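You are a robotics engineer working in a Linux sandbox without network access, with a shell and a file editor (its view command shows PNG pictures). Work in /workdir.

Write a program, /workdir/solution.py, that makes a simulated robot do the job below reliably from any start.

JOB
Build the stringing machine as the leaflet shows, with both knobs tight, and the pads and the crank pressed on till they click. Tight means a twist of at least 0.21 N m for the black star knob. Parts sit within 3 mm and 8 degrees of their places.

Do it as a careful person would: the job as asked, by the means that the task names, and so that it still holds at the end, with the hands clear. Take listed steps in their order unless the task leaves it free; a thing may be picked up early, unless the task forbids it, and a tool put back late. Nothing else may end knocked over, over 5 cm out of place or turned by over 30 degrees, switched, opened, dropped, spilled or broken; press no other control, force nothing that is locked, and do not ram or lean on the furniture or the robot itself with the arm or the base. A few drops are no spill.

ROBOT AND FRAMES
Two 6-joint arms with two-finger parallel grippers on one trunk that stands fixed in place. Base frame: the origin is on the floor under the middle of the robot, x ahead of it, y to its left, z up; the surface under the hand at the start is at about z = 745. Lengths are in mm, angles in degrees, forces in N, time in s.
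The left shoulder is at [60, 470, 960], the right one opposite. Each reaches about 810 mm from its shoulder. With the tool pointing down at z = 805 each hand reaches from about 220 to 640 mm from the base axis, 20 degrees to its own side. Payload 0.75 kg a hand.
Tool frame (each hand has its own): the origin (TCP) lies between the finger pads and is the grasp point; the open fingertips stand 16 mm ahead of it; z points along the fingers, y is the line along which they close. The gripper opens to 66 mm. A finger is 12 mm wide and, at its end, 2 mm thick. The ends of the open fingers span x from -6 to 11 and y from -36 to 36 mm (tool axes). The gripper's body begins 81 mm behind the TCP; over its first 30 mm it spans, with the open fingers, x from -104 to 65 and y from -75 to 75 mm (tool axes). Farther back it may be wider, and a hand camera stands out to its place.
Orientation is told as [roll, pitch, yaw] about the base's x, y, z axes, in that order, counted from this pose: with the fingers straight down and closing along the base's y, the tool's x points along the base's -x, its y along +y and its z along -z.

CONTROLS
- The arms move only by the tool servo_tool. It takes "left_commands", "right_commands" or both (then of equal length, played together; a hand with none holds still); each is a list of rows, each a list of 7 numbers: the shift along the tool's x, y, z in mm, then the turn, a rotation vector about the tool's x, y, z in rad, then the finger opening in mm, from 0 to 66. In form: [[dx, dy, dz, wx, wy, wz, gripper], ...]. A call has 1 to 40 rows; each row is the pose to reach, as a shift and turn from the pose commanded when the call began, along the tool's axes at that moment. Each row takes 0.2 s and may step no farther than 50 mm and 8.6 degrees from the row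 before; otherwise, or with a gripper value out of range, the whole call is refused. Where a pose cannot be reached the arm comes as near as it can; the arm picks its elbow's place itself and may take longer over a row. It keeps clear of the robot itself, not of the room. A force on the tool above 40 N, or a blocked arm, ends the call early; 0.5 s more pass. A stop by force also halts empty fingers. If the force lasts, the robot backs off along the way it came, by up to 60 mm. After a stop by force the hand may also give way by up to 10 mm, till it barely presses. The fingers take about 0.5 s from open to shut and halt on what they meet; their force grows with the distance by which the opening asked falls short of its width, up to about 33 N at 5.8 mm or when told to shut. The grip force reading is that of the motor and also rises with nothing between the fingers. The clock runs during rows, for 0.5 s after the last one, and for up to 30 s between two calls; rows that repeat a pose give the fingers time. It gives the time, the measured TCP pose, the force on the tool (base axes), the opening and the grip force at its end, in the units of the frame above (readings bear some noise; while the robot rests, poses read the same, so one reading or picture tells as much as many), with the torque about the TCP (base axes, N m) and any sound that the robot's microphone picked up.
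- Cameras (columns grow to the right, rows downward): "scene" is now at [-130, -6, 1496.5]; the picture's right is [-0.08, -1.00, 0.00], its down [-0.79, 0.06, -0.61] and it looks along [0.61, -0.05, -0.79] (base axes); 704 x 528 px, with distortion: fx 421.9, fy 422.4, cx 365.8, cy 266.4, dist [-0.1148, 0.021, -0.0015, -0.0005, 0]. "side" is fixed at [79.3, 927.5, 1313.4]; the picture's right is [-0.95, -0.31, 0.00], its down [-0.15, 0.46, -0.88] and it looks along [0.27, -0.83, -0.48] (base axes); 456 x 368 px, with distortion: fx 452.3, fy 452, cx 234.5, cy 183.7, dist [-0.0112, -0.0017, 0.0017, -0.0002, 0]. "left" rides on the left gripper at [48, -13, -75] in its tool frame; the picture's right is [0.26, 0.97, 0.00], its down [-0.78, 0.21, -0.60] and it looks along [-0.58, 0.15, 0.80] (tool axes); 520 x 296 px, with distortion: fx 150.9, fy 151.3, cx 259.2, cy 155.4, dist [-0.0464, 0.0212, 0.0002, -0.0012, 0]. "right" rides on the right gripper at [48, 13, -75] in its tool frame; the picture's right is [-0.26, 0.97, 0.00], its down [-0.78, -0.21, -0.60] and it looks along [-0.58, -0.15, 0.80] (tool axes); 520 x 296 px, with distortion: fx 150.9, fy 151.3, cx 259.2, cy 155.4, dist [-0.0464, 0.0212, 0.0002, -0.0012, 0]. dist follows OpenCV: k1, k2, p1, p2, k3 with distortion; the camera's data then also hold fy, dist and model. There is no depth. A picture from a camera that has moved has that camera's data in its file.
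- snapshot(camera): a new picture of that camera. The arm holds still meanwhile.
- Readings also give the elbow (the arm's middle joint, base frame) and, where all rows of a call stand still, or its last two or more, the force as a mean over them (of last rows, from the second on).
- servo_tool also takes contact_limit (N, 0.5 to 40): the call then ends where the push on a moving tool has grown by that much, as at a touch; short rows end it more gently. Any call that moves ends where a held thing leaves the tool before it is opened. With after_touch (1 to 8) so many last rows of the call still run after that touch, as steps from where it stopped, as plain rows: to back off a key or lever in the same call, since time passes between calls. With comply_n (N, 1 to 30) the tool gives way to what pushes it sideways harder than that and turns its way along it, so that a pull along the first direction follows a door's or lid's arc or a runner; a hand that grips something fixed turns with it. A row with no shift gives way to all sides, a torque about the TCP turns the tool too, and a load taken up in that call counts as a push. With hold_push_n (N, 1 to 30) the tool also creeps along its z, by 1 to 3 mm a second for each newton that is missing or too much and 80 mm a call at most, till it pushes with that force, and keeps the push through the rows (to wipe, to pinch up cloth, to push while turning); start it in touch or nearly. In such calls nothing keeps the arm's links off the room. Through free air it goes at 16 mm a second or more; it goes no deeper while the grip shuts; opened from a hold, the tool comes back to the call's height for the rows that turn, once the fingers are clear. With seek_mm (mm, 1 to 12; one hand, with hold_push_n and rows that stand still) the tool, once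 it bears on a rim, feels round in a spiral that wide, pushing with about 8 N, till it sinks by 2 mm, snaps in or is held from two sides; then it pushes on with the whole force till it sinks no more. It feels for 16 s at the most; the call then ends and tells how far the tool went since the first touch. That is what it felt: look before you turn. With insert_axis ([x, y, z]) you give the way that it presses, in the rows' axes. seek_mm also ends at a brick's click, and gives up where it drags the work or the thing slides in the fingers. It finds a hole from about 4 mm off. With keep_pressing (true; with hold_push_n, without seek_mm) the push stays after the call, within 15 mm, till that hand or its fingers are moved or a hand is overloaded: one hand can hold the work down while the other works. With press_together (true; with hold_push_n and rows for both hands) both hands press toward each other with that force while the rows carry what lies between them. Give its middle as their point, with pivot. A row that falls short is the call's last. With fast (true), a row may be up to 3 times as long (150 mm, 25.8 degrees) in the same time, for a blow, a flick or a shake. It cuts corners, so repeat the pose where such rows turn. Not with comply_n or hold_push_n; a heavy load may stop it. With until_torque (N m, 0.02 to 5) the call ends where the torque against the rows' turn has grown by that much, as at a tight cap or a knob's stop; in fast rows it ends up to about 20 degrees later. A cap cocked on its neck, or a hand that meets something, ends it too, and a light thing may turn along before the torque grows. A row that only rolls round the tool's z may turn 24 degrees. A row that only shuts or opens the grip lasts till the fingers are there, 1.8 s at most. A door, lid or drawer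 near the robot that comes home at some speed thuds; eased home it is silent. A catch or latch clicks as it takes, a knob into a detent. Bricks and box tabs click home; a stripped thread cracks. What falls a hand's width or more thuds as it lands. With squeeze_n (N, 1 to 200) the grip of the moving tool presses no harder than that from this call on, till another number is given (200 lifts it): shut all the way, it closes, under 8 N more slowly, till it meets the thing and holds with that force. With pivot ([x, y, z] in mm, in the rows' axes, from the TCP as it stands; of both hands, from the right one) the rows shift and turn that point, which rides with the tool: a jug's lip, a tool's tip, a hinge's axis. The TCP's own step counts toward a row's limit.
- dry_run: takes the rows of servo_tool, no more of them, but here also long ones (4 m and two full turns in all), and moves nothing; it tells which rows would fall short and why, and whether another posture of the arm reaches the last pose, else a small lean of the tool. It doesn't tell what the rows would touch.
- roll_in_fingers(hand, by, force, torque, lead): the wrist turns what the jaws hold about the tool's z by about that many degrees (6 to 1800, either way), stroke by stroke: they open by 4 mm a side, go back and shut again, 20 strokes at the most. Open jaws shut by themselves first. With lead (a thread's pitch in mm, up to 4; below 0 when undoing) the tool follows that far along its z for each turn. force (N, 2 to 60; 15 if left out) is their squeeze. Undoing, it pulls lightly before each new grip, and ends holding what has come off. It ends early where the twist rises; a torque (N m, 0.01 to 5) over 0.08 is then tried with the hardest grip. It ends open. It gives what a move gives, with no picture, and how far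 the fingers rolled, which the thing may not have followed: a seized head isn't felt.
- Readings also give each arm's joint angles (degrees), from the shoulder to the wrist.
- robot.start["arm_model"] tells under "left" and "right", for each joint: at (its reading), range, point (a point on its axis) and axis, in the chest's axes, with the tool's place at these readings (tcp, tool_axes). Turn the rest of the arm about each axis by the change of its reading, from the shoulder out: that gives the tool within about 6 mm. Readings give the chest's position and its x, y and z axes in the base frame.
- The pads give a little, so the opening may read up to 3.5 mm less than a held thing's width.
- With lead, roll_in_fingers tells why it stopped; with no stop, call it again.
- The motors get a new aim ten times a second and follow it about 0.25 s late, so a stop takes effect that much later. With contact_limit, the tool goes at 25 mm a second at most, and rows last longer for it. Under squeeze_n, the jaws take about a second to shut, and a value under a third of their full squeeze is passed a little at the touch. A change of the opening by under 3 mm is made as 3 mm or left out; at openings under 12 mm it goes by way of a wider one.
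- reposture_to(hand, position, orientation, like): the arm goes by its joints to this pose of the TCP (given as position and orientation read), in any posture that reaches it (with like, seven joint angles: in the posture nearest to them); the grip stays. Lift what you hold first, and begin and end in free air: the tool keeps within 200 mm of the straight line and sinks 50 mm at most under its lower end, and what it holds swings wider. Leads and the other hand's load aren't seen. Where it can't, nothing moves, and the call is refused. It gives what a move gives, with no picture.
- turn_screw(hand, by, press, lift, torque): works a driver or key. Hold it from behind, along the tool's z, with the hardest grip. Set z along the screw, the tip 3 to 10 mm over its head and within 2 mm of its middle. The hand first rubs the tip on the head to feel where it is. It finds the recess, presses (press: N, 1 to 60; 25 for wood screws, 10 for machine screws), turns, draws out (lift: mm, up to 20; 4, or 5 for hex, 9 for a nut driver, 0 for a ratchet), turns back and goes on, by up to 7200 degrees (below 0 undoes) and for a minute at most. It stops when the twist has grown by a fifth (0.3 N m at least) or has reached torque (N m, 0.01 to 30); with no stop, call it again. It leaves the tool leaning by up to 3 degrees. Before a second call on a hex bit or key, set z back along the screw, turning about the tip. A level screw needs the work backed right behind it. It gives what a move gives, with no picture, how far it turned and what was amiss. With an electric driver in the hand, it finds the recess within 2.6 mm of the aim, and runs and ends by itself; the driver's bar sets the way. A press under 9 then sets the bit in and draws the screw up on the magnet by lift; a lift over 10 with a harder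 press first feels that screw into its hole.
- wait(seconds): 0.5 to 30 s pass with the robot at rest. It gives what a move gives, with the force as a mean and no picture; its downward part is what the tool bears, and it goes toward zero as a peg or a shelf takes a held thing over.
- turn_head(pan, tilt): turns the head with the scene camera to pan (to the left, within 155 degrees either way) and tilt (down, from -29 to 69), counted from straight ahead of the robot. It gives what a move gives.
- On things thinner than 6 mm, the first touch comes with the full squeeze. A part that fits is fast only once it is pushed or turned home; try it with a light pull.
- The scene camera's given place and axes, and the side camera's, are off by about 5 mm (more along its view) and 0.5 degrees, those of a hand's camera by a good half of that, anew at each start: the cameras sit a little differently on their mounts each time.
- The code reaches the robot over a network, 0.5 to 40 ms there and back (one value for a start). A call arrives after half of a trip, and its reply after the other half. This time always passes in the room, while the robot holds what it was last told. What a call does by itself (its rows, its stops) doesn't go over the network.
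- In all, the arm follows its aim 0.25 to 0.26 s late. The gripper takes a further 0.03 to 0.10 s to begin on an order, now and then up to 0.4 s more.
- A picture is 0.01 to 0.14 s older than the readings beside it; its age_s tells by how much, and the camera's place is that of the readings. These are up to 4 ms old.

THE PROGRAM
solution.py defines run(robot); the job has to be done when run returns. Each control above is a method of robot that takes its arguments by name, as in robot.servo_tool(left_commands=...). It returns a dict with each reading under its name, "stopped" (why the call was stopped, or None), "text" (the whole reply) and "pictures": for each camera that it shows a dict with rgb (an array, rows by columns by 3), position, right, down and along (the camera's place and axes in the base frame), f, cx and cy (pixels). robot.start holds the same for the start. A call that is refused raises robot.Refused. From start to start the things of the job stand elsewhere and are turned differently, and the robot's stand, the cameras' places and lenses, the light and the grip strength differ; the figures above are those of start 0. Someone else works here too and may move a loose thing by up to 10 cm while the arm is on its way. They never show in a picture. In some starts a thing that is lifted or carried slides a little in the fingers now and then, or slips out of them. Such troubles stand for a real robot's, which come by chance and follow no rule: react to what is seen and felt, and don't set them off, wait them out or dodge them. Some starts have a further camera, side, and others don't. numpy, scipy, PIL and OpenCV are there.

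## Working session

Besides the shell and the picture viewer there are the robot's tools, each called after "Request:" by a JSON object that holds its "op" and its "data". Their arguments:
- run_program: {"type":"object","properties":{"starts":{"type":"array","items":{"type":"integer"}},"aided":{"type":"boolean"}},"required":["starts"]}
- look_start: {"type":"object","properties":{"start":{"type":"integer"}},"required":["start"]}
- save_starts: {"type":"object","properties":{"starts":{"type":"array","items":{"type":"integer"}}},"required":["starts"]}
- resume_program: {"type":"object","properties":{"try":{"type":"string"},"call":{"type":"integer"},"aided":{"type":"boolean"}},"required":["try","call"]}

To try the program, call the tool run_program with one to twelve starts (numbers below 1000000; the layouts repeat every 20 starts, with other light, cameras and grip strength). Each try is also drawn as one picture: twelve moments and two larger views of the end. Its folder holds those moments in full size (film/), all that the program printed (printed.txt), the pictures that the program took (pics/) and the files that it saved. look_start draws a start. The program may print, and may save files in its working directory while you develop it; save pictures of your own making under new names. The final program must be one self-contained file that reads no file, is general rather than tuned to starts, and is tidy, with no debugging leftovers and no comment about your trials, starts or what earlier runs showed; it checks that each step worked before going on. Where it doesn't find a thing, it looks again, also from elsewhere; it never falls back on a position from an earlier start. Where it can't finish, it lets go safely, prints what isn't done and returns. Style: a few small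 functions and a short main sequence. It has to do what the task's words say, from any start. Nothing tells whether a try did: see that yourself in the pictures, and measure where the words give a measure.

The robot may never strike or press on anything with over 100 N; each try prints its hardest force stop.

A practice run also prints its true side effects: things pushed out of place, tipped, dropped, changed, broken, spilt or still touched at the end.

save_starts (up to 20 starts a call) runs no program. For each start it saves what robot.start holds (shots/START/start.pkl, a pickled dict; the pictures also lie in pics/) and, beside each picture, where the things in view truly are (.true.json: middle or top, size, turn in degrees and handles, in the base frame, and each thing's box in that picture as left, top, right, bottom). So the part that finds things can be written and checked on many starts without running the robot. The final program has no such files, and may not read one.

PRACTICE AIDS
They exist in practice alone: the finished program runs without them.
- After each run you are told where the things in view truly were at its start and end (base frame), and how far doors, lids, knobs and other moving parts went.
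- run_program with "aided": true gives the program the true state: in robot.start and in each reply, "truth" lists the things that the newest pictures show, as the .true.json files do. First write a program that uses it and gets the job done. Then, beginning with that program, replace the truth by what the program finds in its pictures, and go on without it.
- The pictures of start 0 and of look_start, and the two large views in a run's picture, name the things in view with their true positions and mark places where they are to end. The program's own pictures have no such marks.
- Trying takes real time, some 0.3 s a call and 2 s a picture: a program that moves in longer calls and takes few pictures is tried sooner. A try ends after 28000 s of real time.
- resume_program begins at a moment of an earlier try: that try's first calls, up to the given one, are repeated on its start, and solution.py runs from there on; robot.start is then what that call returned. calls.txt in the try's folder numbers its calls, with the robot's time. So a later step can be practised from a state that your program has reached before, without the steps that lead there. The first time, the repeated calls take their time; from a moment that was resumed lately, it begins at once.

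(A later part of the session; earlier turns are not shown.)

```bash
cd /workdir && cat mk.sh && wc -l src/*.py && cat src/a_geom.py src/b_view.py
```

```text
#!/bin/bash
# mk.sh extra.py : solution.py = src/*.py + extra
cat src/*.py > solution.py; [ -n "$1" ] && cat "$1" >> solution.py; python3 -c "import ast;ast.parse(open('solution.py').read())"
  186 src/a_geom.py
  202 src/b_view.py
   53 src/c_kin.py
   60 src/d_shapes.py
  175 src/e_arm.py
  127 src/f_base.py
  163 src/g_world.py
   75 src/h_kinds.py
  192 src/h_search.py
  203 src/i_plan.py
   36 src/j_steps.py
 1472 total
import contextlib
import itertools
import re

import cv2
import numpy as np
from scipy.spatial import ConvexHull, cKDTree
from scipy.spatial.transform import Rotation

X, Y, Z = np.eye(3)
DEG = np.pi / 180

# ---------------------------------------------------------------- poses (4 x 4 matrices, mm)


def unit(v):
    return v / np.maximum(np.linalg.norm(v, axis=-1, keepdims=True), 1e-12)


def spin(vector):
    return cv2.Rodrigues(np.asarray(vector, float))[0]


def spin_of(matrix):
    return Rotation.from_matrix(matrix[:3, :3]).as_rotvec()


def pose(place=(0, 0, 0), axes=None):
    out = np.eye(4)
    out[:3, 3] = place
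    if axes is not None:
        out[:3, :3] = axes
    return out


def flat(x, y, z, yaw=0.0):
    return pose((x, y, z), spin(Z * yaw))


def inverse(p):
    return pose(-p[:3, :3].T @ p[:3, 3], p[:3, :3].T)


def carry(p, points):
    return np.asarray(points, float) @ p[:3, :3].T + p[:3, 3]


def nudged(p, step):
    """The pose shifted by step[:3] and turned about its own origin by step[3:], in outer axes."""
    return pose(p[:3, 3] + step[:3], spin(step[3:]) @ p[:3, :3])


def shifted(p, shift):
    return pose(p[:3, 3] + shift, p[:3, :3])


def gap_between(p, origin):
    """The step that nudges origin onto p."""
    return np.r_[p[:3, 3] - origin[:3, 3], spin_of(p[:3, :3] @ origin[:3, :3].T)]


def levered(lever):
    """What a step (6 x 6) does at a point that lies a lever away."""
    steps = np.eye(6)
    steps[:3, 3:] = np.cross(np.eye(3), lever).T
    return steps


def yaw_of(p):
    return np.arctan2(p[1, 0], p[0, 0])


def wrapped(angle, period=2 * np.pi):
    return (angle + period / 2) % period - period / 2


# ---------------------------------------------------------------- shapes made of convex solids


def circle(radius, at=(0, 0), sides=32):
    angles = (np.arange(sides) + 0.5) * 2 * np.pi / sides
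    return radius * (1 + 3.3 / sides ** 2) * np.c_[np.cos(angles), np.sin(angles)] + at


def oblong(x0, x1, y0, y1):
    return np.array([[x0, y0], [x1, y0], [x1, y1], [x0, y1]], float)


def square(side, at=(0, 0)):
    return oblong(-side / 2, side / 2, -side / 2, side / 2) + at


def level(outline, z):
    return np.c_[outline, np.full(len(outline), float(z))]


def prism(outline, z0, z1):
    return np.r_[level(outline, z0), level(outline, z1)]


def rod(radius, z0, z1, at=(0, 0), chamfer=0.0):
    sides = 32 if radius > 9.5 else 16
    body = prism(circle(radius, at, sides), z0, z1 - chamfer)
    return np.r_[body, level(circle(radius - chamfer, at, sides), z1)] if chamfer else body


class Shape:
    """Convex solids (point sets) and rims (outline, height, facing) that show as edges."""

    def __init__(self, solids, rims=(), spacing=2.5):
        self.solids, lines = [], []
        for points in solids:
            hull = ConvexHull(points)
            planes = hull.equations[np.unique(hull.equations.round(5) + 0.0, axis=0, return_index=True)[1]]
            middle = (points.min(0) + points.max(0)) / 2
            self.solids.append((planes, middle, np.linalg.norm(points - middle, axis=1).max()))
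            for i, (corners, others) in enumerate(zip(hull.simplices, hull.neighbors)):
                for k, j in enumerate(others):
                    n0, n1 = hull.equations[i, :3], hull.equations[j, :3]
                    if i < j and n0 @ n1 < 0.9999:
                        a, b = points[np.delete(corners, k)]
                        lines.append((a, b, n0, n1))
        for outline, z, facing in rims:
            ring = level(outline, z)
            lines += [(a, b, Z * facing, Z * 0) for a, b in zip(ring, np.roll(ring, -1, 0))]
        samples = []
        for a, b, n0, n1 in lines:
            length = np.linalg.norm(b - a)
            count = int(np.ceil(length / spacing - 0.01)) or 1
            samples += [np.r_[a + (b - a) * (k + 0.5) / count, (b - a) / length, n0, n1, length / count]
                        for k in range(count)]
        samples = np.array(samples)
        self.points, self.tangents, self.n0, self.n1 = np.split(samples[:, :12], 4, axis=1)
        self.lengths = samples[:, 12]
        self.sharp = (self.n0 * self.n1).sum(1) < 0.8
        self.hulls = list(solids)
        self.corners = np.vstack(solids)
        self.middle = (self.corners.min(0) + self.corners.max(0)) / 2
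        self.radius = np.linalg.norm(self.corners - self.middle, axis=1).max()

    def facing(self, eye, outline=False):
        """Indices of the edge samples on the outline and, unless only that is asked, those facing the eye."""
        sight = unit(eye - self.points)
        f0, f1 = (sight * self.n0).sum(1), (sight * self.n1).sum(1)
        return np.flatnonzero((self.sharp & (np.maximum(f0, f1) > 0.03) & (not outline)) | (f0 * f1 < 0))

    def hides(self, eye, points, margin=-0.25):
        """Which points lie behind the shape, grown by margin, as seen from the eye."""
        rays = points - eye
        span = (rays * rays).sum(1)
        hidden = np.zeros(len(points), bool)

        def passing(rows, middle, radius):
            along = np.clip(rays[rows] @ (middle - eye) / span[rows], 0, 1)
            miss = eye + rays[rows] * along[:, None] - middle
            return rows[(miss * miss).sum(1) < (radius + 2 * abs(margin)) ** 2]

        close = passing(np.arange(len(points)), self.middle, self.radius)
        for planes, middle, radius in self.solids if len(close) else ():
            rows = passing(close, middle, radius)
            if len(rows):
                slope = rays[rows] @ planes[:, :3].T
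                cut = (margin - planes[:, :3] @ eye - planes[:, 3]) / np.where(slope == 0, 1e-9, slope)
                enter = np.where(slope < 0, cut, 0).max(1)
                leave = np.where(slope >= 0, cut, 1).min(1)
                hidden[rows] |= np.maximum(enter, 0) < np.minimum(leave, 1)
        return hidden

    def distance(self, points, within):
        """How near the nearest of the points comes, if nearer than within; below zero inside."""
        points = points[np.linalg.norm(points - self.middle, axis=1) < self.radius + within]
        for planes, middle, radius in self.solids if len(points) else ():
            near = points[np.linalg.norm(points - middle, axis=1) < radius + within]
            if len(near):
                within = min(within, (near @ planes[:, :3].T + planes[:, 3]).max(1).min())
        return within


def clearance(bodies, others, within=25.0):
    """The least gap between two sets of bodies, up to within."""
    for a, b in itertools.product(bodies, others):
        between = inverse(b.pose) @ a.pose
        if np.linalg.norm(carry(between, a.shape.middle) - b.shape.middle) < a.shape.radius + b.shape.radius + within:
            within = min(within, b.shape.distance(carry(between, a.shape.points), max(within, 0)))
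            within = min(within, a.shape.distance(carry(inverse(between), b.shape.points), max(within, 0)))
    return within


# ---------------------------------------------------------------- pictures and edge fitting


class Body:
    """A shape at a pose. sure (6 x 6) weighs a step away from the pose in guess; None fixes the pose.

    With a parent, guess is told in the parent's frame.
    """

    def __init__(self, shape, at, sure=None, margin=-0.25):
        self.shape, self.pose, self.guess, self.sure, self.margin = shape, at, at, sure, margin
        self.parent = None


def sureness(shift, turn):
    """The weights for spreads in mm and in degrees, each one value or three."""
    return np.diag(1 / np.r_[np.ones(3) * shift, np.ones(3) * turn * DEG] ** 2)


class View:
    """A picture with its lens and the camera's pose."""

    def __init__(self, picture):
        self.rgb = picture["rgb"]
        self.smooth = cv2.GaussianBlur(self.rgb.astype(np.float32), (0, 0), 0.7)
        self.focal = np.array([picture["f"], picture.get("fy", picture["f"])])
        self.centre = np.array([picture["cx"], picture["cy"]])
        self.dist = np.array(picture.get("dist", np.zeros(5)), float)
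        axes = np.array([picture["right"], picture["down"], picture["along"]], float).T
        self.told = pose(picture["position"], Rotation.from_matrix(axes).as_matrix())
        self.pose = self.guess = self.told
        self.sure, self.parent, self.paints, self.blockers = None, None, None, []

    def pixels(self, points):
        local = carry(inverse(self.pose), points)
        depth = np.maximum(local[:, 2], 1e-3)
        x, y = local[:, 0] / depth, local[:, 1] / depth
        k1, k2, p1, p2, k3 = self.dist
        r2 = x * x + y * y
        gain = 1 + r2 * (k1 + r2 * (k2 + r2 * k3))
        bent = np.c_[x * gain + 2 * p1 * x * y + p2 * (r2 + 2 * x * x),
                     y * gain + 2 * p2 * x * y + p1 * (r2 + 2 * y * y)]
        return np.clip(bent * self.focal + self.centre, -1e4, 1e4)

    def rays(self, pixels):
        lens = np.array([[self.focal[0], 0, self.centre[0]], [0, self.focal[1], self.centre[1]], [0, 0, 1]])
        straight = cv2.undistortPointsIter(np.asarray(pixels, float).reshape(-1, 1, 2), lens, self.dist,
                                           None, None, (3, 30, 1e-8)).reshape(-1, 2)
        return np.c_[straight, np.ones(len(straight))] @ self.pose[:3, :3].T

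    def on_level(self, pixels, z):
        rays = self.rays(pixels)
        return self.pose[:3, 3] + rays * ((z - self.pose[2, 3]) / rays[:, 2])[:, None]

    def inside(self, pixels, border=3):
        size = np.array(self.rgb.shape[1::-1])
        return ((pixels > border) & (pixels < size - 1 - border)).all(1)

    def colours(self, pixels):
        where = pixels.reshape(len(pixels), -1, 2).astype(np.float32)
        found = cv2.remap(self.smooth, where, None, cv2.INTER_LINEAR, borderMode=cv2.BORDER_REPLICATE)
        return found.reshape(*pixels.shape[:-1], 3)

    def unhidden(self, points, bodies):
        seen = np.ones(len(points), bool)
        for body in bodies:
            back = inverse(body.pose)
            seen &= ~body.shape.hides(carry(back, self.pose[:3, 3]), carry(back, points), body.margin)
        return seen

    def free_of(self, bodies):
        """A mask of the pixels that neither the fingers nor the bodies cover."""
        height, width = self.rgb.shape[:2]
        pixels = np.stack(np.meshgrid(np.arange(1.5, width, 4), np.arange(1.5, height, 4)), -1)
        free = self.unhidden(self.pose[:3, 3] + self.rays(pixels) * 2000, [*bodies, *self.blockers])
        return cv2.resize(cv2.erode(free.reshape(pixels.shape[:2]).astype(np.float32), None), (width, height))

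    def shows(self, points):
        """Which points it shows from near by and from well above."""
        rays = points - self.pose[:3, 3]
        return (self.inside(self.pixels(points), 12) & self.unhidden(points, self.blockers)
                & (np.linalg.norm(rays, axis=1) < 400) & (unit(rays)[:, 2] < -0.55))


class Edges:
    """The edge samples of some bodies that a view shows, and the picture's edges near them."""

    def __init__(self, view, bodies, blockers=(), outline=False):
        self.view, self.bodies = view, bodies
        picks = [body.shape.facing(carry(inverse(body.pose), view.pose[:3, 3]), outline) for body in bodies]
        self.owner = np.concatenate([np.full(len(p), i) for i, p in enumerate(picks)])
        self.index = np.concatenate(picks)
        self.local = np.vstack([b.shape.points[p] for b, p in zip(bodies, picks)])
        steps = np.vstack([b.shape.tangents[p] * b.shape.lengths[p, None] @ b.pose[:3, :3].T
                           for b, p in zip(bodies, picks)])
        points = self.points()
        self.at = view.pixels(points)
        along = (view.pixels(points + 0.1 * steps) - self.at) * 10
        self.normal = unit(along[:, ::-1] * [1, -1])
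        self.weight = np.minimum(np.linalg.norm(along, axis=1) / 3, 1)
        self.keep(view.inside(self.at))
        self.keep(view.unhidden(self.points(), [*bodies, *blockers, *view.blockers]))

    def keep(self, rows):
        for name in ("owner", "index", "local", "at", "normal", "weight"):
            setattr(self, name, getattr(self, name)[rows])

    def points(self):
        poses = np.array([body.pose for body in self.bodies])[self.owner]
        return np.einsum("nij,nj->ni", poses[:, :3, :3], self.local) + poses[:, :3, 3]

    def search(self, reach):
        """Notes each step in colour along the samples' normals, within reach pixels."""
        offsets = np.arange(-np.ceil(reach) - 1.5, np.ceil(reach) + 1.6, 0.5)
        line = self.at[:, None] + self.normal[:, None] * offsets[:, None]
        beside = (self.normal[:, ::-1] * [1, -1])[:, None]
        colours = sum(self.view.colours(line + beside * k) for k in (-1, 0, 1)) / 3
        slope = np.linalg.norm(colours[:, 2:] - colours[:, :-2], axis=2)
        slope /= np.sqrt(colours[:, 1:-1].mean(2) / 150 + 0.25)
        low, mid, high = slope[:, :-2], slope[:, 1:-1], slope[:, 2:]
        self.found = offsets[2:-2] + 0.25 * (low - high) / np.minimum(low - 2 * mid + high, -1e-6)
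        self.strength = np.where((mid > low) & (mid >= high), np.clip((mid - 3) / 12, 0, 1), 0)
        self.strength *= np.sqrt(mid / (slope.max(1, keepdims=True) + 1e-6))
        self.found = np.where(self.strength > 0, self.found, 0)

    def misfit(self, points, tolerance):
        """Each sample's distance from its likeliest edge in pixels, and the trust in that edge."""
        moved = ((self.view.pixels(points) - self.at) * self.normal).sum(1)
        apart = self.found - moved[:, None]
        trust = self.strength / (1 + (apart / tolerance) ** 2) ** 2
        rows, best = np.arange(len(points)), trust.argmax(1)
        return apart[rows, best], trust[rows, best]

    def slopes(self, points):
        """How each sample's pixel moves along its normal for a shift of its point."""
        axes = self.view.pose[:3, :3]
        local = (points - self.view.pose[:3, 3]) @ axes
        scaled = self.normal * self.view.focal / local[:, 2:]
        return np.c_[scaled, -(scaled * local[:, :2]).sum(1) / local[:, 2]] @ axes.T


def equations(found, free, tolerance, arm):
    """The normal equations of the edges for a step of each free thing and, last, of the arm's errors."""
    slots = {id(thing): slice(6 * k, 6 * k + 6) for k, thing in enumerate(free)}
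    size = 6 * len(free) + (len(arm.errors) if arm else 0)
    weights, pull = np.zeros((size, size)), np.zeros(size)
    for edges in found:
        points, view = edges.points(), edges.view
        apart, trust = edges.misfit(points, tolerance)
        slopes, effect = edges.slopes(points), np.zeros((len(points), size))
        for thing, share in [(view, -1)] + [(b, edges.owner[:, None] == k) for k, b in enumerate(edges.bodies)]:
            if id(thing) in slots:
                effect[:, slots[id(thing)]] = share * np.c_[slopes, np.cross(points - thing.pose[:3, 3], slopes)]
        if arm:
            effect[:, 6 * len(free):] = effect[:, slots[id(view)]] @ arm.camera_steps(view.joints)[1]
        weighed = effect.T * (trust * edges.weight / (0.4 + 0.4 * tolerance ** 2))
        weights, pull = weights + weighed @ effect, pull + weighed @ apart
    for thing in free:
        effect, guess = np.zeros((6, size)), thing.parent.pose @ thing.guess if thing.parent else thing.guess
        effect[:, slots[id(thing)]] = np.eye(6)
        if id(thing.parent) in slots:
            effect[:, slots[id(thing.parent)]] = -levered(guess[:3, 3] - thing.parent.pose[:3, 3])
        weighed = effect.T @ thing.sure
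        weights, pull = weights + weighed @ effect, pull - weighed @ gap_between(thing.pose, guess)
    if arm:
        weights[6 * len(free):, 6 * len(free):] += np.diag(ERROR_SPREADS ** -2)
        pull[6 * len(free):] -= arm.errors * ERROR_SPREADS ** -2
    return weights, pull


def fit(views, bodies, blockers=(), reaches=(4, 2.5, 1.5), outline=False, arm=None, still=False):
    """Moves the free bodies, the free views unless still, and the arm's errors till model and pictures agree.

    Gives the covariance of all that was free.
    """
    free = [thing for thing in (*bodies, *(() if still else views)) if thing.sure is not None]
    for reach in reaches:
        found = [edges for edges in (Edges(view, bodies, blockers, outline) for view in views) if len(edges.at)]
        for edges in found:
            edges.search(reach)
        for tolerance in (0.7 * reach, 0.5 * reach, 0.35 * reach):
            weights, pull = equations(found, free, tolerance, arm)
            step = np.linalg.solve(weights, pull)
            for k, thing in enumerate(free):
                thing.pose = nudged(thing.pose, step[6 * k:6 * k + 6])
            if arm:
                arm.correct(step[6 * len(free):], views)
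    return np.linalg.inv(weights)


def agreement(views, bodies, blockers=()):
    """The length of model edge that the pictures bear out, and the length in view, in steps of 3 pixels."""
    borne, shown = 0.0, 1e-6
    for view in views:
        edges = Edges(view, bodies, blockers)
        if len(edges.at):
            edges.search(1.5)
            borne += edges.misfit(edges.points(), 1.2)[1] @ edges.weight
            shown += edges.weight.sum()
    return borne, shown
```

```bash
cd /workdir && cat src/c_kin.py src/d_shapes.py src/e_arm.py
```

```text
# ---------------------------------------------------------------- the arms' kinematics

HAND_LENGTH = 199.7
LINKS = np.array([[0, 0, 0], [60, 0, 300], [0, 0, 0], [0, 0, 300], [0, 0, 0], [0, 0, HAND_LENGTH]])
JOINT_RANGE = np.array([[-175, -104, 2, -175, -105, -175], [175, 70, 178, 175, 126, 175]]) * DEG
POINTING_DOWN = np.diag([-1.0, 1, -1])


def shoulder(side):
    """side is 1 for the left arm and -1 for the right."""
    return np.array([60, 470 * side, 960.0])


def chain(side, joints):
    """The tool's pose, and each joint's axis and a point on it."""
    axes, points, turn, place = [], [], np.eye(3), shoulder(side)
    for axis, angle, link in zip((-side * Z, Y, Y, -side * Z, Y, -side * Z), joints, LINKS):
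        axes.append(turn @ axis)
        points.append(place)
        turn = turn @ spin(axis * angle)
        place = place + turn @ link
    return pose(place, turn), np.array(axes), np.array(points)


def joints_for(side, tool):
    """The elbow-up joint angles for a tool pose, or for a stack of them; out of reach, those of the stretched arm."""
    x, y, z = np.moveaxis(tool[..., :3, 3] - HAND_LENGTH * tool[..., :3, 2] - shoulder(side), -1, 0)
    azimuth, reach = np.arctan2(y, x), np.hypot(x, y)
    upper, crook = np.hypot(60, 300), np.arctan2(60, 300)
    bend = np.arccos(np.clip((reach ** 2 + z ** 2 - upper ** 2 - 300 ** 2) / (600 * upper), -1, 1))
    lift = np.arctan2(reach, z) - np.arctan2(300 * np.sin(bend), upper + 300 * np.cos(bend))
    ca, sa, cp, sp = np.cos(azimuth), np.sin(azimuth), np.cos(lift + bend), np.sin(lift + bend)
    forearm = np.stack([cp * ca, cp * sa, -sp, -sa, ca, 0 * ca, sp * ca, sp * sa, cp], -1).reshape(*x.shape, 3, 3)
    rest = forearm @ tool[..., :3, :3]
    return np.stack([-side * azimuth, lift - crook, bend + crook, -side * np.arctan2(rest[..., 1, 2], rest[..., 0, 2]),
                     np.arccos(np.clip(rest[..., 2, 2], -1, 1)), -side * np.arctan2(rest[..., 2, 1], -rest[..., 2, 0])], -1)


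def joint_steps(side, joints, point):
    """The step (6 x 6) that a point riding with the hand makes for each joint's turn."""
    _, axes, points = chain(side, joints)
    return np.c_[np.cross(axes, point - points), axes].T


def pose_as_read(position, orientation):
    return pose(position, Rotation.from_euler("xyz", orientation, degrees=True).as_matrix() @ POINTING_DOWN)


def camera_mount(side):
    axes = np.array([[side * 0.256, 0.9667, 0], [-0.7755, side * 0.2053, -0.597], [-0.5772, side * 0.1528, 0.8022]])
    return pose((48, -13 * side, -75), Rotation.from_matrix(axes.T).as_matrix())


# ---------------------------------------------------------------- the things of the job

TABLE = 745.0
BOARD = 9.0
DECK = 33.7
BUSH, SPINDLE, POST = (60, 0), (236.5, 0), 150
FORK_PINS = ((42, 70), (42, -70))

SLAB = prism(oblong(-165, 273.7, -59.4, 59.4), 3, DECK)
BASE = Shape(
    [SLAB, rod(7.8, DECK, DECK + 36), rod(10.7, DECK, DECK + 12, BUSH), rod(23.3, DECK, DECK + 6, SPINDLE),
     rod(15.3, DECK, DECK + 46, SPINDLE), rod(5.4, DECK, DECK + 89.5, SPINDLE),
     prism(square(8, SPINDLE), DECK + 89.5, DECK + 100)],
    [(circle(4.3, BUSH, 16), DECK + 12, 1)]
    + [(circle(3.1, (x, y), 8), DECK + 0.5, 1) for x in (-146, 173.3) for y in (-44.8, 44.8)], spacing=4)
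BOARDS = {1: Shape([prism(oblong(-165, 165, -99.7, 99.7), 0, BOARD)], spacing=6),
          -1: Shape([prism(oblong(-165, 165, -104.7, 104.7), 0, BOARD)], spacing=6)}


def through(outline, height):
    return [(outline, height, 1), (outline, 0, -1)]


def fork_arm(pin):
    way = unit(np.array([36, np.sign(pin[1]) * 50]))
    turns = np.linspace(-90, 90, 7) * DEG
    tip = pin + np.outer(np.cos(turns), way * 10.5) + np.outer(np.sin(turns), way[::-1] * [12, -12])
    return prism(np.r_[tip, np.array([[-8, 20], [17, 20]]) * np.sign(pin)], 0, 9.2)


RING = Shape([rod(27, 0, 12)], through(circle(8.3), 12))
BAR = Shape([prism(oblong(-170, 170, -24, 24), 0, 14)]
            + [solid for x in (-POST, POST) for solid in (prism(square(11.7, (x, 0)), 14, 67), rod(3.6, 67, 82, (x, 0)))],
            through(circle(8.3), 14) + through(circle(4.3, (60, 0), 16), 14) + through(circle(4.3, (-60, 0), 16), 14),
            spacing=3)
PIN = Shape([rod(10, 22.3, 42, chamfer=1.1), rod(3.8, 0, 22.3)])
TOWER = Shape([prism(square(40), 0, 45)], through(square(13), 45))
FORK = Shape([prism(square(39.8), 0, 9.2), prism(oblong(-36, -20, -14, 14), 0, 9.2)]
             + [solid for pin in FORK_PINS for solid in (fork_arm(pin), rod(3.7, 9.2, 22, pin))], through(square(13), 9.2))
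KNOB = Shape([prism(circle(14.2, sides=6), 8, 22), rod(8.7, 0, 8)], [(circle(3.7, sides=16), 0, -1)])
PAD = Shape([rod(9, 0, 20, chamfer=1.4)], [(circle(4, sides=16), 0, -1)])
WHEEL = Shape([rod(26, 0, 10.2)], through(circle(6.6, sides=16), 10.2))
DRUM = Shape([rod(22, 0, 4), rod(15, 4, 30), rod(22, 30, 34)], through(circle(6.1, sides=16), 34))
CRANK = Shape([prism(square(21.6), 0, 12.3), prism(oblong(10.8, 59.6, -6.5, 6.5), 0, 9.5), rod(8, 9.5, 40, (50, 0), 1.3)],
              through(square(9), 12.3))
HOLDER = Shape([rod(11.7, 0, 24)], [(circle(4.3, sides=16), 24, 1)])

FINGER = np.array([[10.5, 0, 16], [1, 0, 16], [10.5, 2, 16], [1, 2, 16], [27, 0, -42], [27, 10, -42], [-20, 0, -50],
                   [-20, 18, -50], [20, 20, -40]])
KNUCKLE = np.array([[x, y, z] for y in (0, 26) for x, z in
                    ((29, -46), (31, -52), (28, -58), (22, -81), (-24, -81), (-24, -50), (24, -42))])
FINGERS = {side: Shape([FINGER * [1, side, 1], KNUCKLE * [1, side, 1]], spacing=4) for side in (1, -1)}
HOUSING = Shape([prism(oblong(-30, 30, -75, 75), -104, -81), prism(oblong(-32, 32, -40, 40), -225, -104),
                 prism(oblong(30, 65, -28, 28), -100, -66),
                 np.array([[x, y, z] for y in (-23, 23) for x, z in ((-30, -100), (-103, -94), (-113, -117), (-74, -137), (-30, -125))])],
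                spacing=6)
PLATE = Shape([prism(oblong(-100, 181, -630, 630), 700, 834)], spacing=12)
LEAFLET = Shape([np.array([[x, y, z] for x in (-170, 320) for y, z in ((165, 0), (265, 290), (400, 0))])], spacing=12)


# ---------------------------------------------------------------- an arm that learns its own errors

OPEN = 66.0
FRICTION = np.array([0.3, 0.55, 0.4, 0.15, 0.15, 0.25]) * DEG
STIFFNESS = np.array([75, 220, 210, 55, 92, 55])
ERROR_SPREADS = np.r_[[2.5 * DEG] * 6, 9, 9, 7, [0.5 * DEG] * 3, [2.5] * 3, [0.4 * DEG] * 3]


class Setback(Exception):
    """A step did not work out and has to be tried anew."""


def sag(side, joints, load=0.0):
    """How far the soft joints give way under the arm's own weight and a load in N."""
    tool, axes, points = chain(side, joints)
    out = (points - points[0])[:, :2] @ [np.cos(joints[0]), -side * np.sin(joints[0])]
    torques = (np.cross(tool[:3, 3] - points, -Z * load) * axes).sum(1) / 1000
    return np.array([0, out[4] / 400, (out[4] - out[2]) / 545, 0, 0, 0]) * DEG + torques / STIFFNESS


class Arm:
    """One arm. Tool poses are true ones, in the frame in which the table and the machine's base are placed.

    errors holds the joints' offsets, the step of the arm's foot and the step of the camera on its mount.
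    """

    def __init__(self, robot, name):
        self.robot, self.name, self.side = robot, name, 1 if name == "left" else -1
        self.errors = np.zeros(18)
        self.opening, self.way, self.trim = OPEN, np.ones(6), np.zeros(6)
        self.held, self.in_hand, self.width, self.load, self.other = None, None, 0.0, 0.0, None
        self.pressing, self.adrift, self.clicked = 0.0, False, False
        self.note(robot.start)
        self.aim = self.joints
        camera = chain(self.side, self.joints)[0] @ camera_mount(self.side)
        self.picture_offset = np.array(robot.start["pictures"][name]["position"]) - camera[:3, 3]

    def note(self, reply):
        self.reply = reply
        self.joints = joints_for(self.side, pose_as_read(self.reading("position"), self.reading("orientation")))
        self.gap = self.reading("finger_gap")
        self.clicked |= bool(re.search("heard:.*(snap|click)", reply["text"]))

    def reading(self, what):
        return self.reply[f"{self.name}_{what}"]

    def foot(self):
        place = pose(shoulder(self.side))
        return nudged(place, self.errors[6:12]) @ inverse(place)

    def mount(self):
        return nudged(camera_mount(self.side), self.errors[12:])

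    def tool(self, joints=None):
        return self.foot() @ chain(self.side, (self.joints if joints is None else joints) + self.errors[:6])[0]

    def joints_to(self, tool):
        return joints_for(self.side, inverse(self.foot()) @ tool) - self.errors[:6]

    def camera_steps(self, joints):
        """The camera's pose, and its step (6 x 18) for each of the errors."""
        tool = self.tool(joints)
        camera = tool @ self.mount()
        foot = levered(camera[:3, 3] - shoulder(self.side))
        turns = joint_steps(self.side, joints + self.errors[:6], camera[:3, 3] - self.errors[6:9])
        return camera, np.c_[turns, foot, np.kron(np.eye(2), tool[:3, :3])]

    def look(self):
        view = View(self.robot.snapshot(camera=self.name)["pictures"][self.name])
        view.joints = joints_for(self.side, shifted(view.told, -self.picture_offset) @ inverse(camera_mount(self.side)))
        view.gap = self.gap
        self.place_view(view)
        return view

    def place_view(self, view, rest=np.zeros(6)):
        """Sets the view's pose by what the arm has learnt, but for the step in rest."""
        view.tool = self.tool(view.joints)
        view.guess, view.sure = view.tool @ self.mount(), sureness(0.4, 0.12)
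        view.pose = nudged(view.guess, rest)
        view.blockers = [Body(FINGERS[s], view.tool @ pose((0, s * view.gap / 2, 0)), margin=2.5) for s in (1, -1)]

    def correct(self, step, views):
        self.errors = self.errors + step
        for view in views:
            self.place_view(view, gap_between(view.pose, view.guess))

    def send(self, aims, **options):
        """One call of servo_tool through the commanded joint angles in aims, with rows put in where a step is too long."""
        path, start = [self.aim], inverse(chain(self.side, self.aim)[0])
        for aim in aims:
            step = gap_between(chain(self.side, aim)[0], chain(self.side, path[-1])[0])
            count = int(max(np.linalg.norm(step[:3]) / 46, np.linalg.norm(step[3:]) / (8.2 * DEG))) + 1
            path += list(np.linspace(path[-1], aim, count + 1)[1:])
        steps = [start @ chain(self.side, aim)[0] for aim in path[1:]]
        rows = [[*map(float, np.r_[step[:3, 3], spin_of(step), self.opening])] for step in steps]
        self.note(self.robot.servo_tool(**{f"{self.name}_commands": rows}, **options))
        self.aim = aims[-1]
        self.other.note(self.reply)
        reply = self.reply
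        for arm in (self, self.other) if reply["stopped"] else (self,) * ("hold_push_n" in options):
            arm.aim, arm.adrift = arm.joints - sag(arm.side, arm.joints, arm.load), True
        if reply["stopped"] and self.other.pressing and not self.pressing:
            self.other.bear_down(self.other.pressing)
            self.note(reply)
        if self.held and self.gap < self.width - 6:
            name, self.held, self.load = self.held.kind.name, None, 0.0
            raise Setback(f"the {name} slipped out of the {self.name} hand")
        return reply

    def aims_for(self, path):
        """Commands that lead the joints along the path in spite of sag and friction."""
        aims, last = [], self.joints
        for joints in path:
            moving = abs(joints - last) > 0.2 * DEG
            self.way, last = np.where(moving, np.sign(joints - last), self.way), np.where(moving, joints, last)
            aims.append(joints - sag(self.side, joints, self.load) + self.trim + FRICTION * self.way)
        return aims

    def follow(self, corners, pace=1.0):
        """Goes through the joint angles in corners, gently at both ends. False if it was stopped."""
        corners = np.array([self.joints, *corners])
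        lengths = [max(abs(b - a).max() / (6 * DEG), abs(b - a).sum() / (7 * DEG),
                       np.linalg.norm(gap_between(self.tool(b), self.tool(a))[:3]) / 32, 1e-3)
                   for a, b in zip(corners, corners[1:])]
        marks = np.r_[0, np.cumsum(lengths)] / pace
        count = int(np.ceil(marks[-1])) + 2
        speeds = np.minimum(1, np.minimum(np.arange(count) + 1, count - np.arange(count)) / 2.5)
        times = np.cumsum(speeds) / speeds.sum() * marks[-1]
        aims = self.aims_for(np.array([np.interp(times, marks, column) for column in corners.T]).T)
        for first in range(0, count, 22):
            if self.send(aims[first:first + 22])["stopped"]:
                return False
        return True

    def slide_to(self, tool, pace=0.4):
        """Moves the tool in a straight line."""
        here = self.tool()
        step = gap_between(tool, here)
        count = int(np.linalg.norm(step[:3]) / 25) + 1
        return self.follow([self.joints_to(nudged(here, step * (k + 1) / count)) for k in range(count)], pace)

    def settle(self, tool, within=1.0, coming=-Z, tries=5):
        """Backs off a little and comes again till the tool rests at the pose. Gives the miss in mm."""
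        goal = self.joints_to(tool)
        way = np.where(goal - self.joints_to(shifted(tool, -coming * 10)) < -0.05 * DEG, -1, 1)
        for attempt in range(tries + 1):
            step = gap_between(self.tool(), tool)
            miss = np.linalg.norm(step * [1, 1, 0.6, 40, 40, 40])
            if miss < within or attempt == tries:
                return miss
            error = goal - self.joints
            self.trim = self.trim + error * np.where(abs(error) > 0.35 * DEG, 0.8, 0.4)
            self.send(self.aims_for([goal - way * DEG * back for back in (0.7, 0.7, 0.45, 0.2, 0.0)]))

    def jump_to(self, joints):
        """Goes by the joints in free air, which also makes the commanded pose known again."""
        self.aim, self.trim, self.adrift = joints - sag(self.side, joints, self.load), np.zeros(6), False
        tool = chain(self.side, self.aim)[0]
        turns = Rotation.from_matrix(tool[:3, :3] @ POINTING_DOWN).as_euler("xyz", degrees=True)
        self.note(self.robot.reposture_to(hand=self.name, position=tool[:3, 3].tolist(), orientation=turns.tolist(),
                                          like=np.insert(self.aim / DEG, 2, 0).tolist()))

    def fingers_to(self, opening):
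        self.opening = opening
        self.send([self.aim] * 2)

    def bear_down(self, force):
        """From a touch, builds up a straight downward push with the spring of the joints."""
        steps = [sag(self.side, self.joints, share * force) - sag(self.side, self.joints) for share in (0.2, 0.45, 0.7, 0.9, 1, 1)]
        return self.send([self.aim + step for step in steps])

    def seek(self, force, width=4):
        return self.send([self.aim] * 3, hold_push_n=force, seek_mm=width, insert_axis=(-self.tool()[2, :3]).tolist())
```

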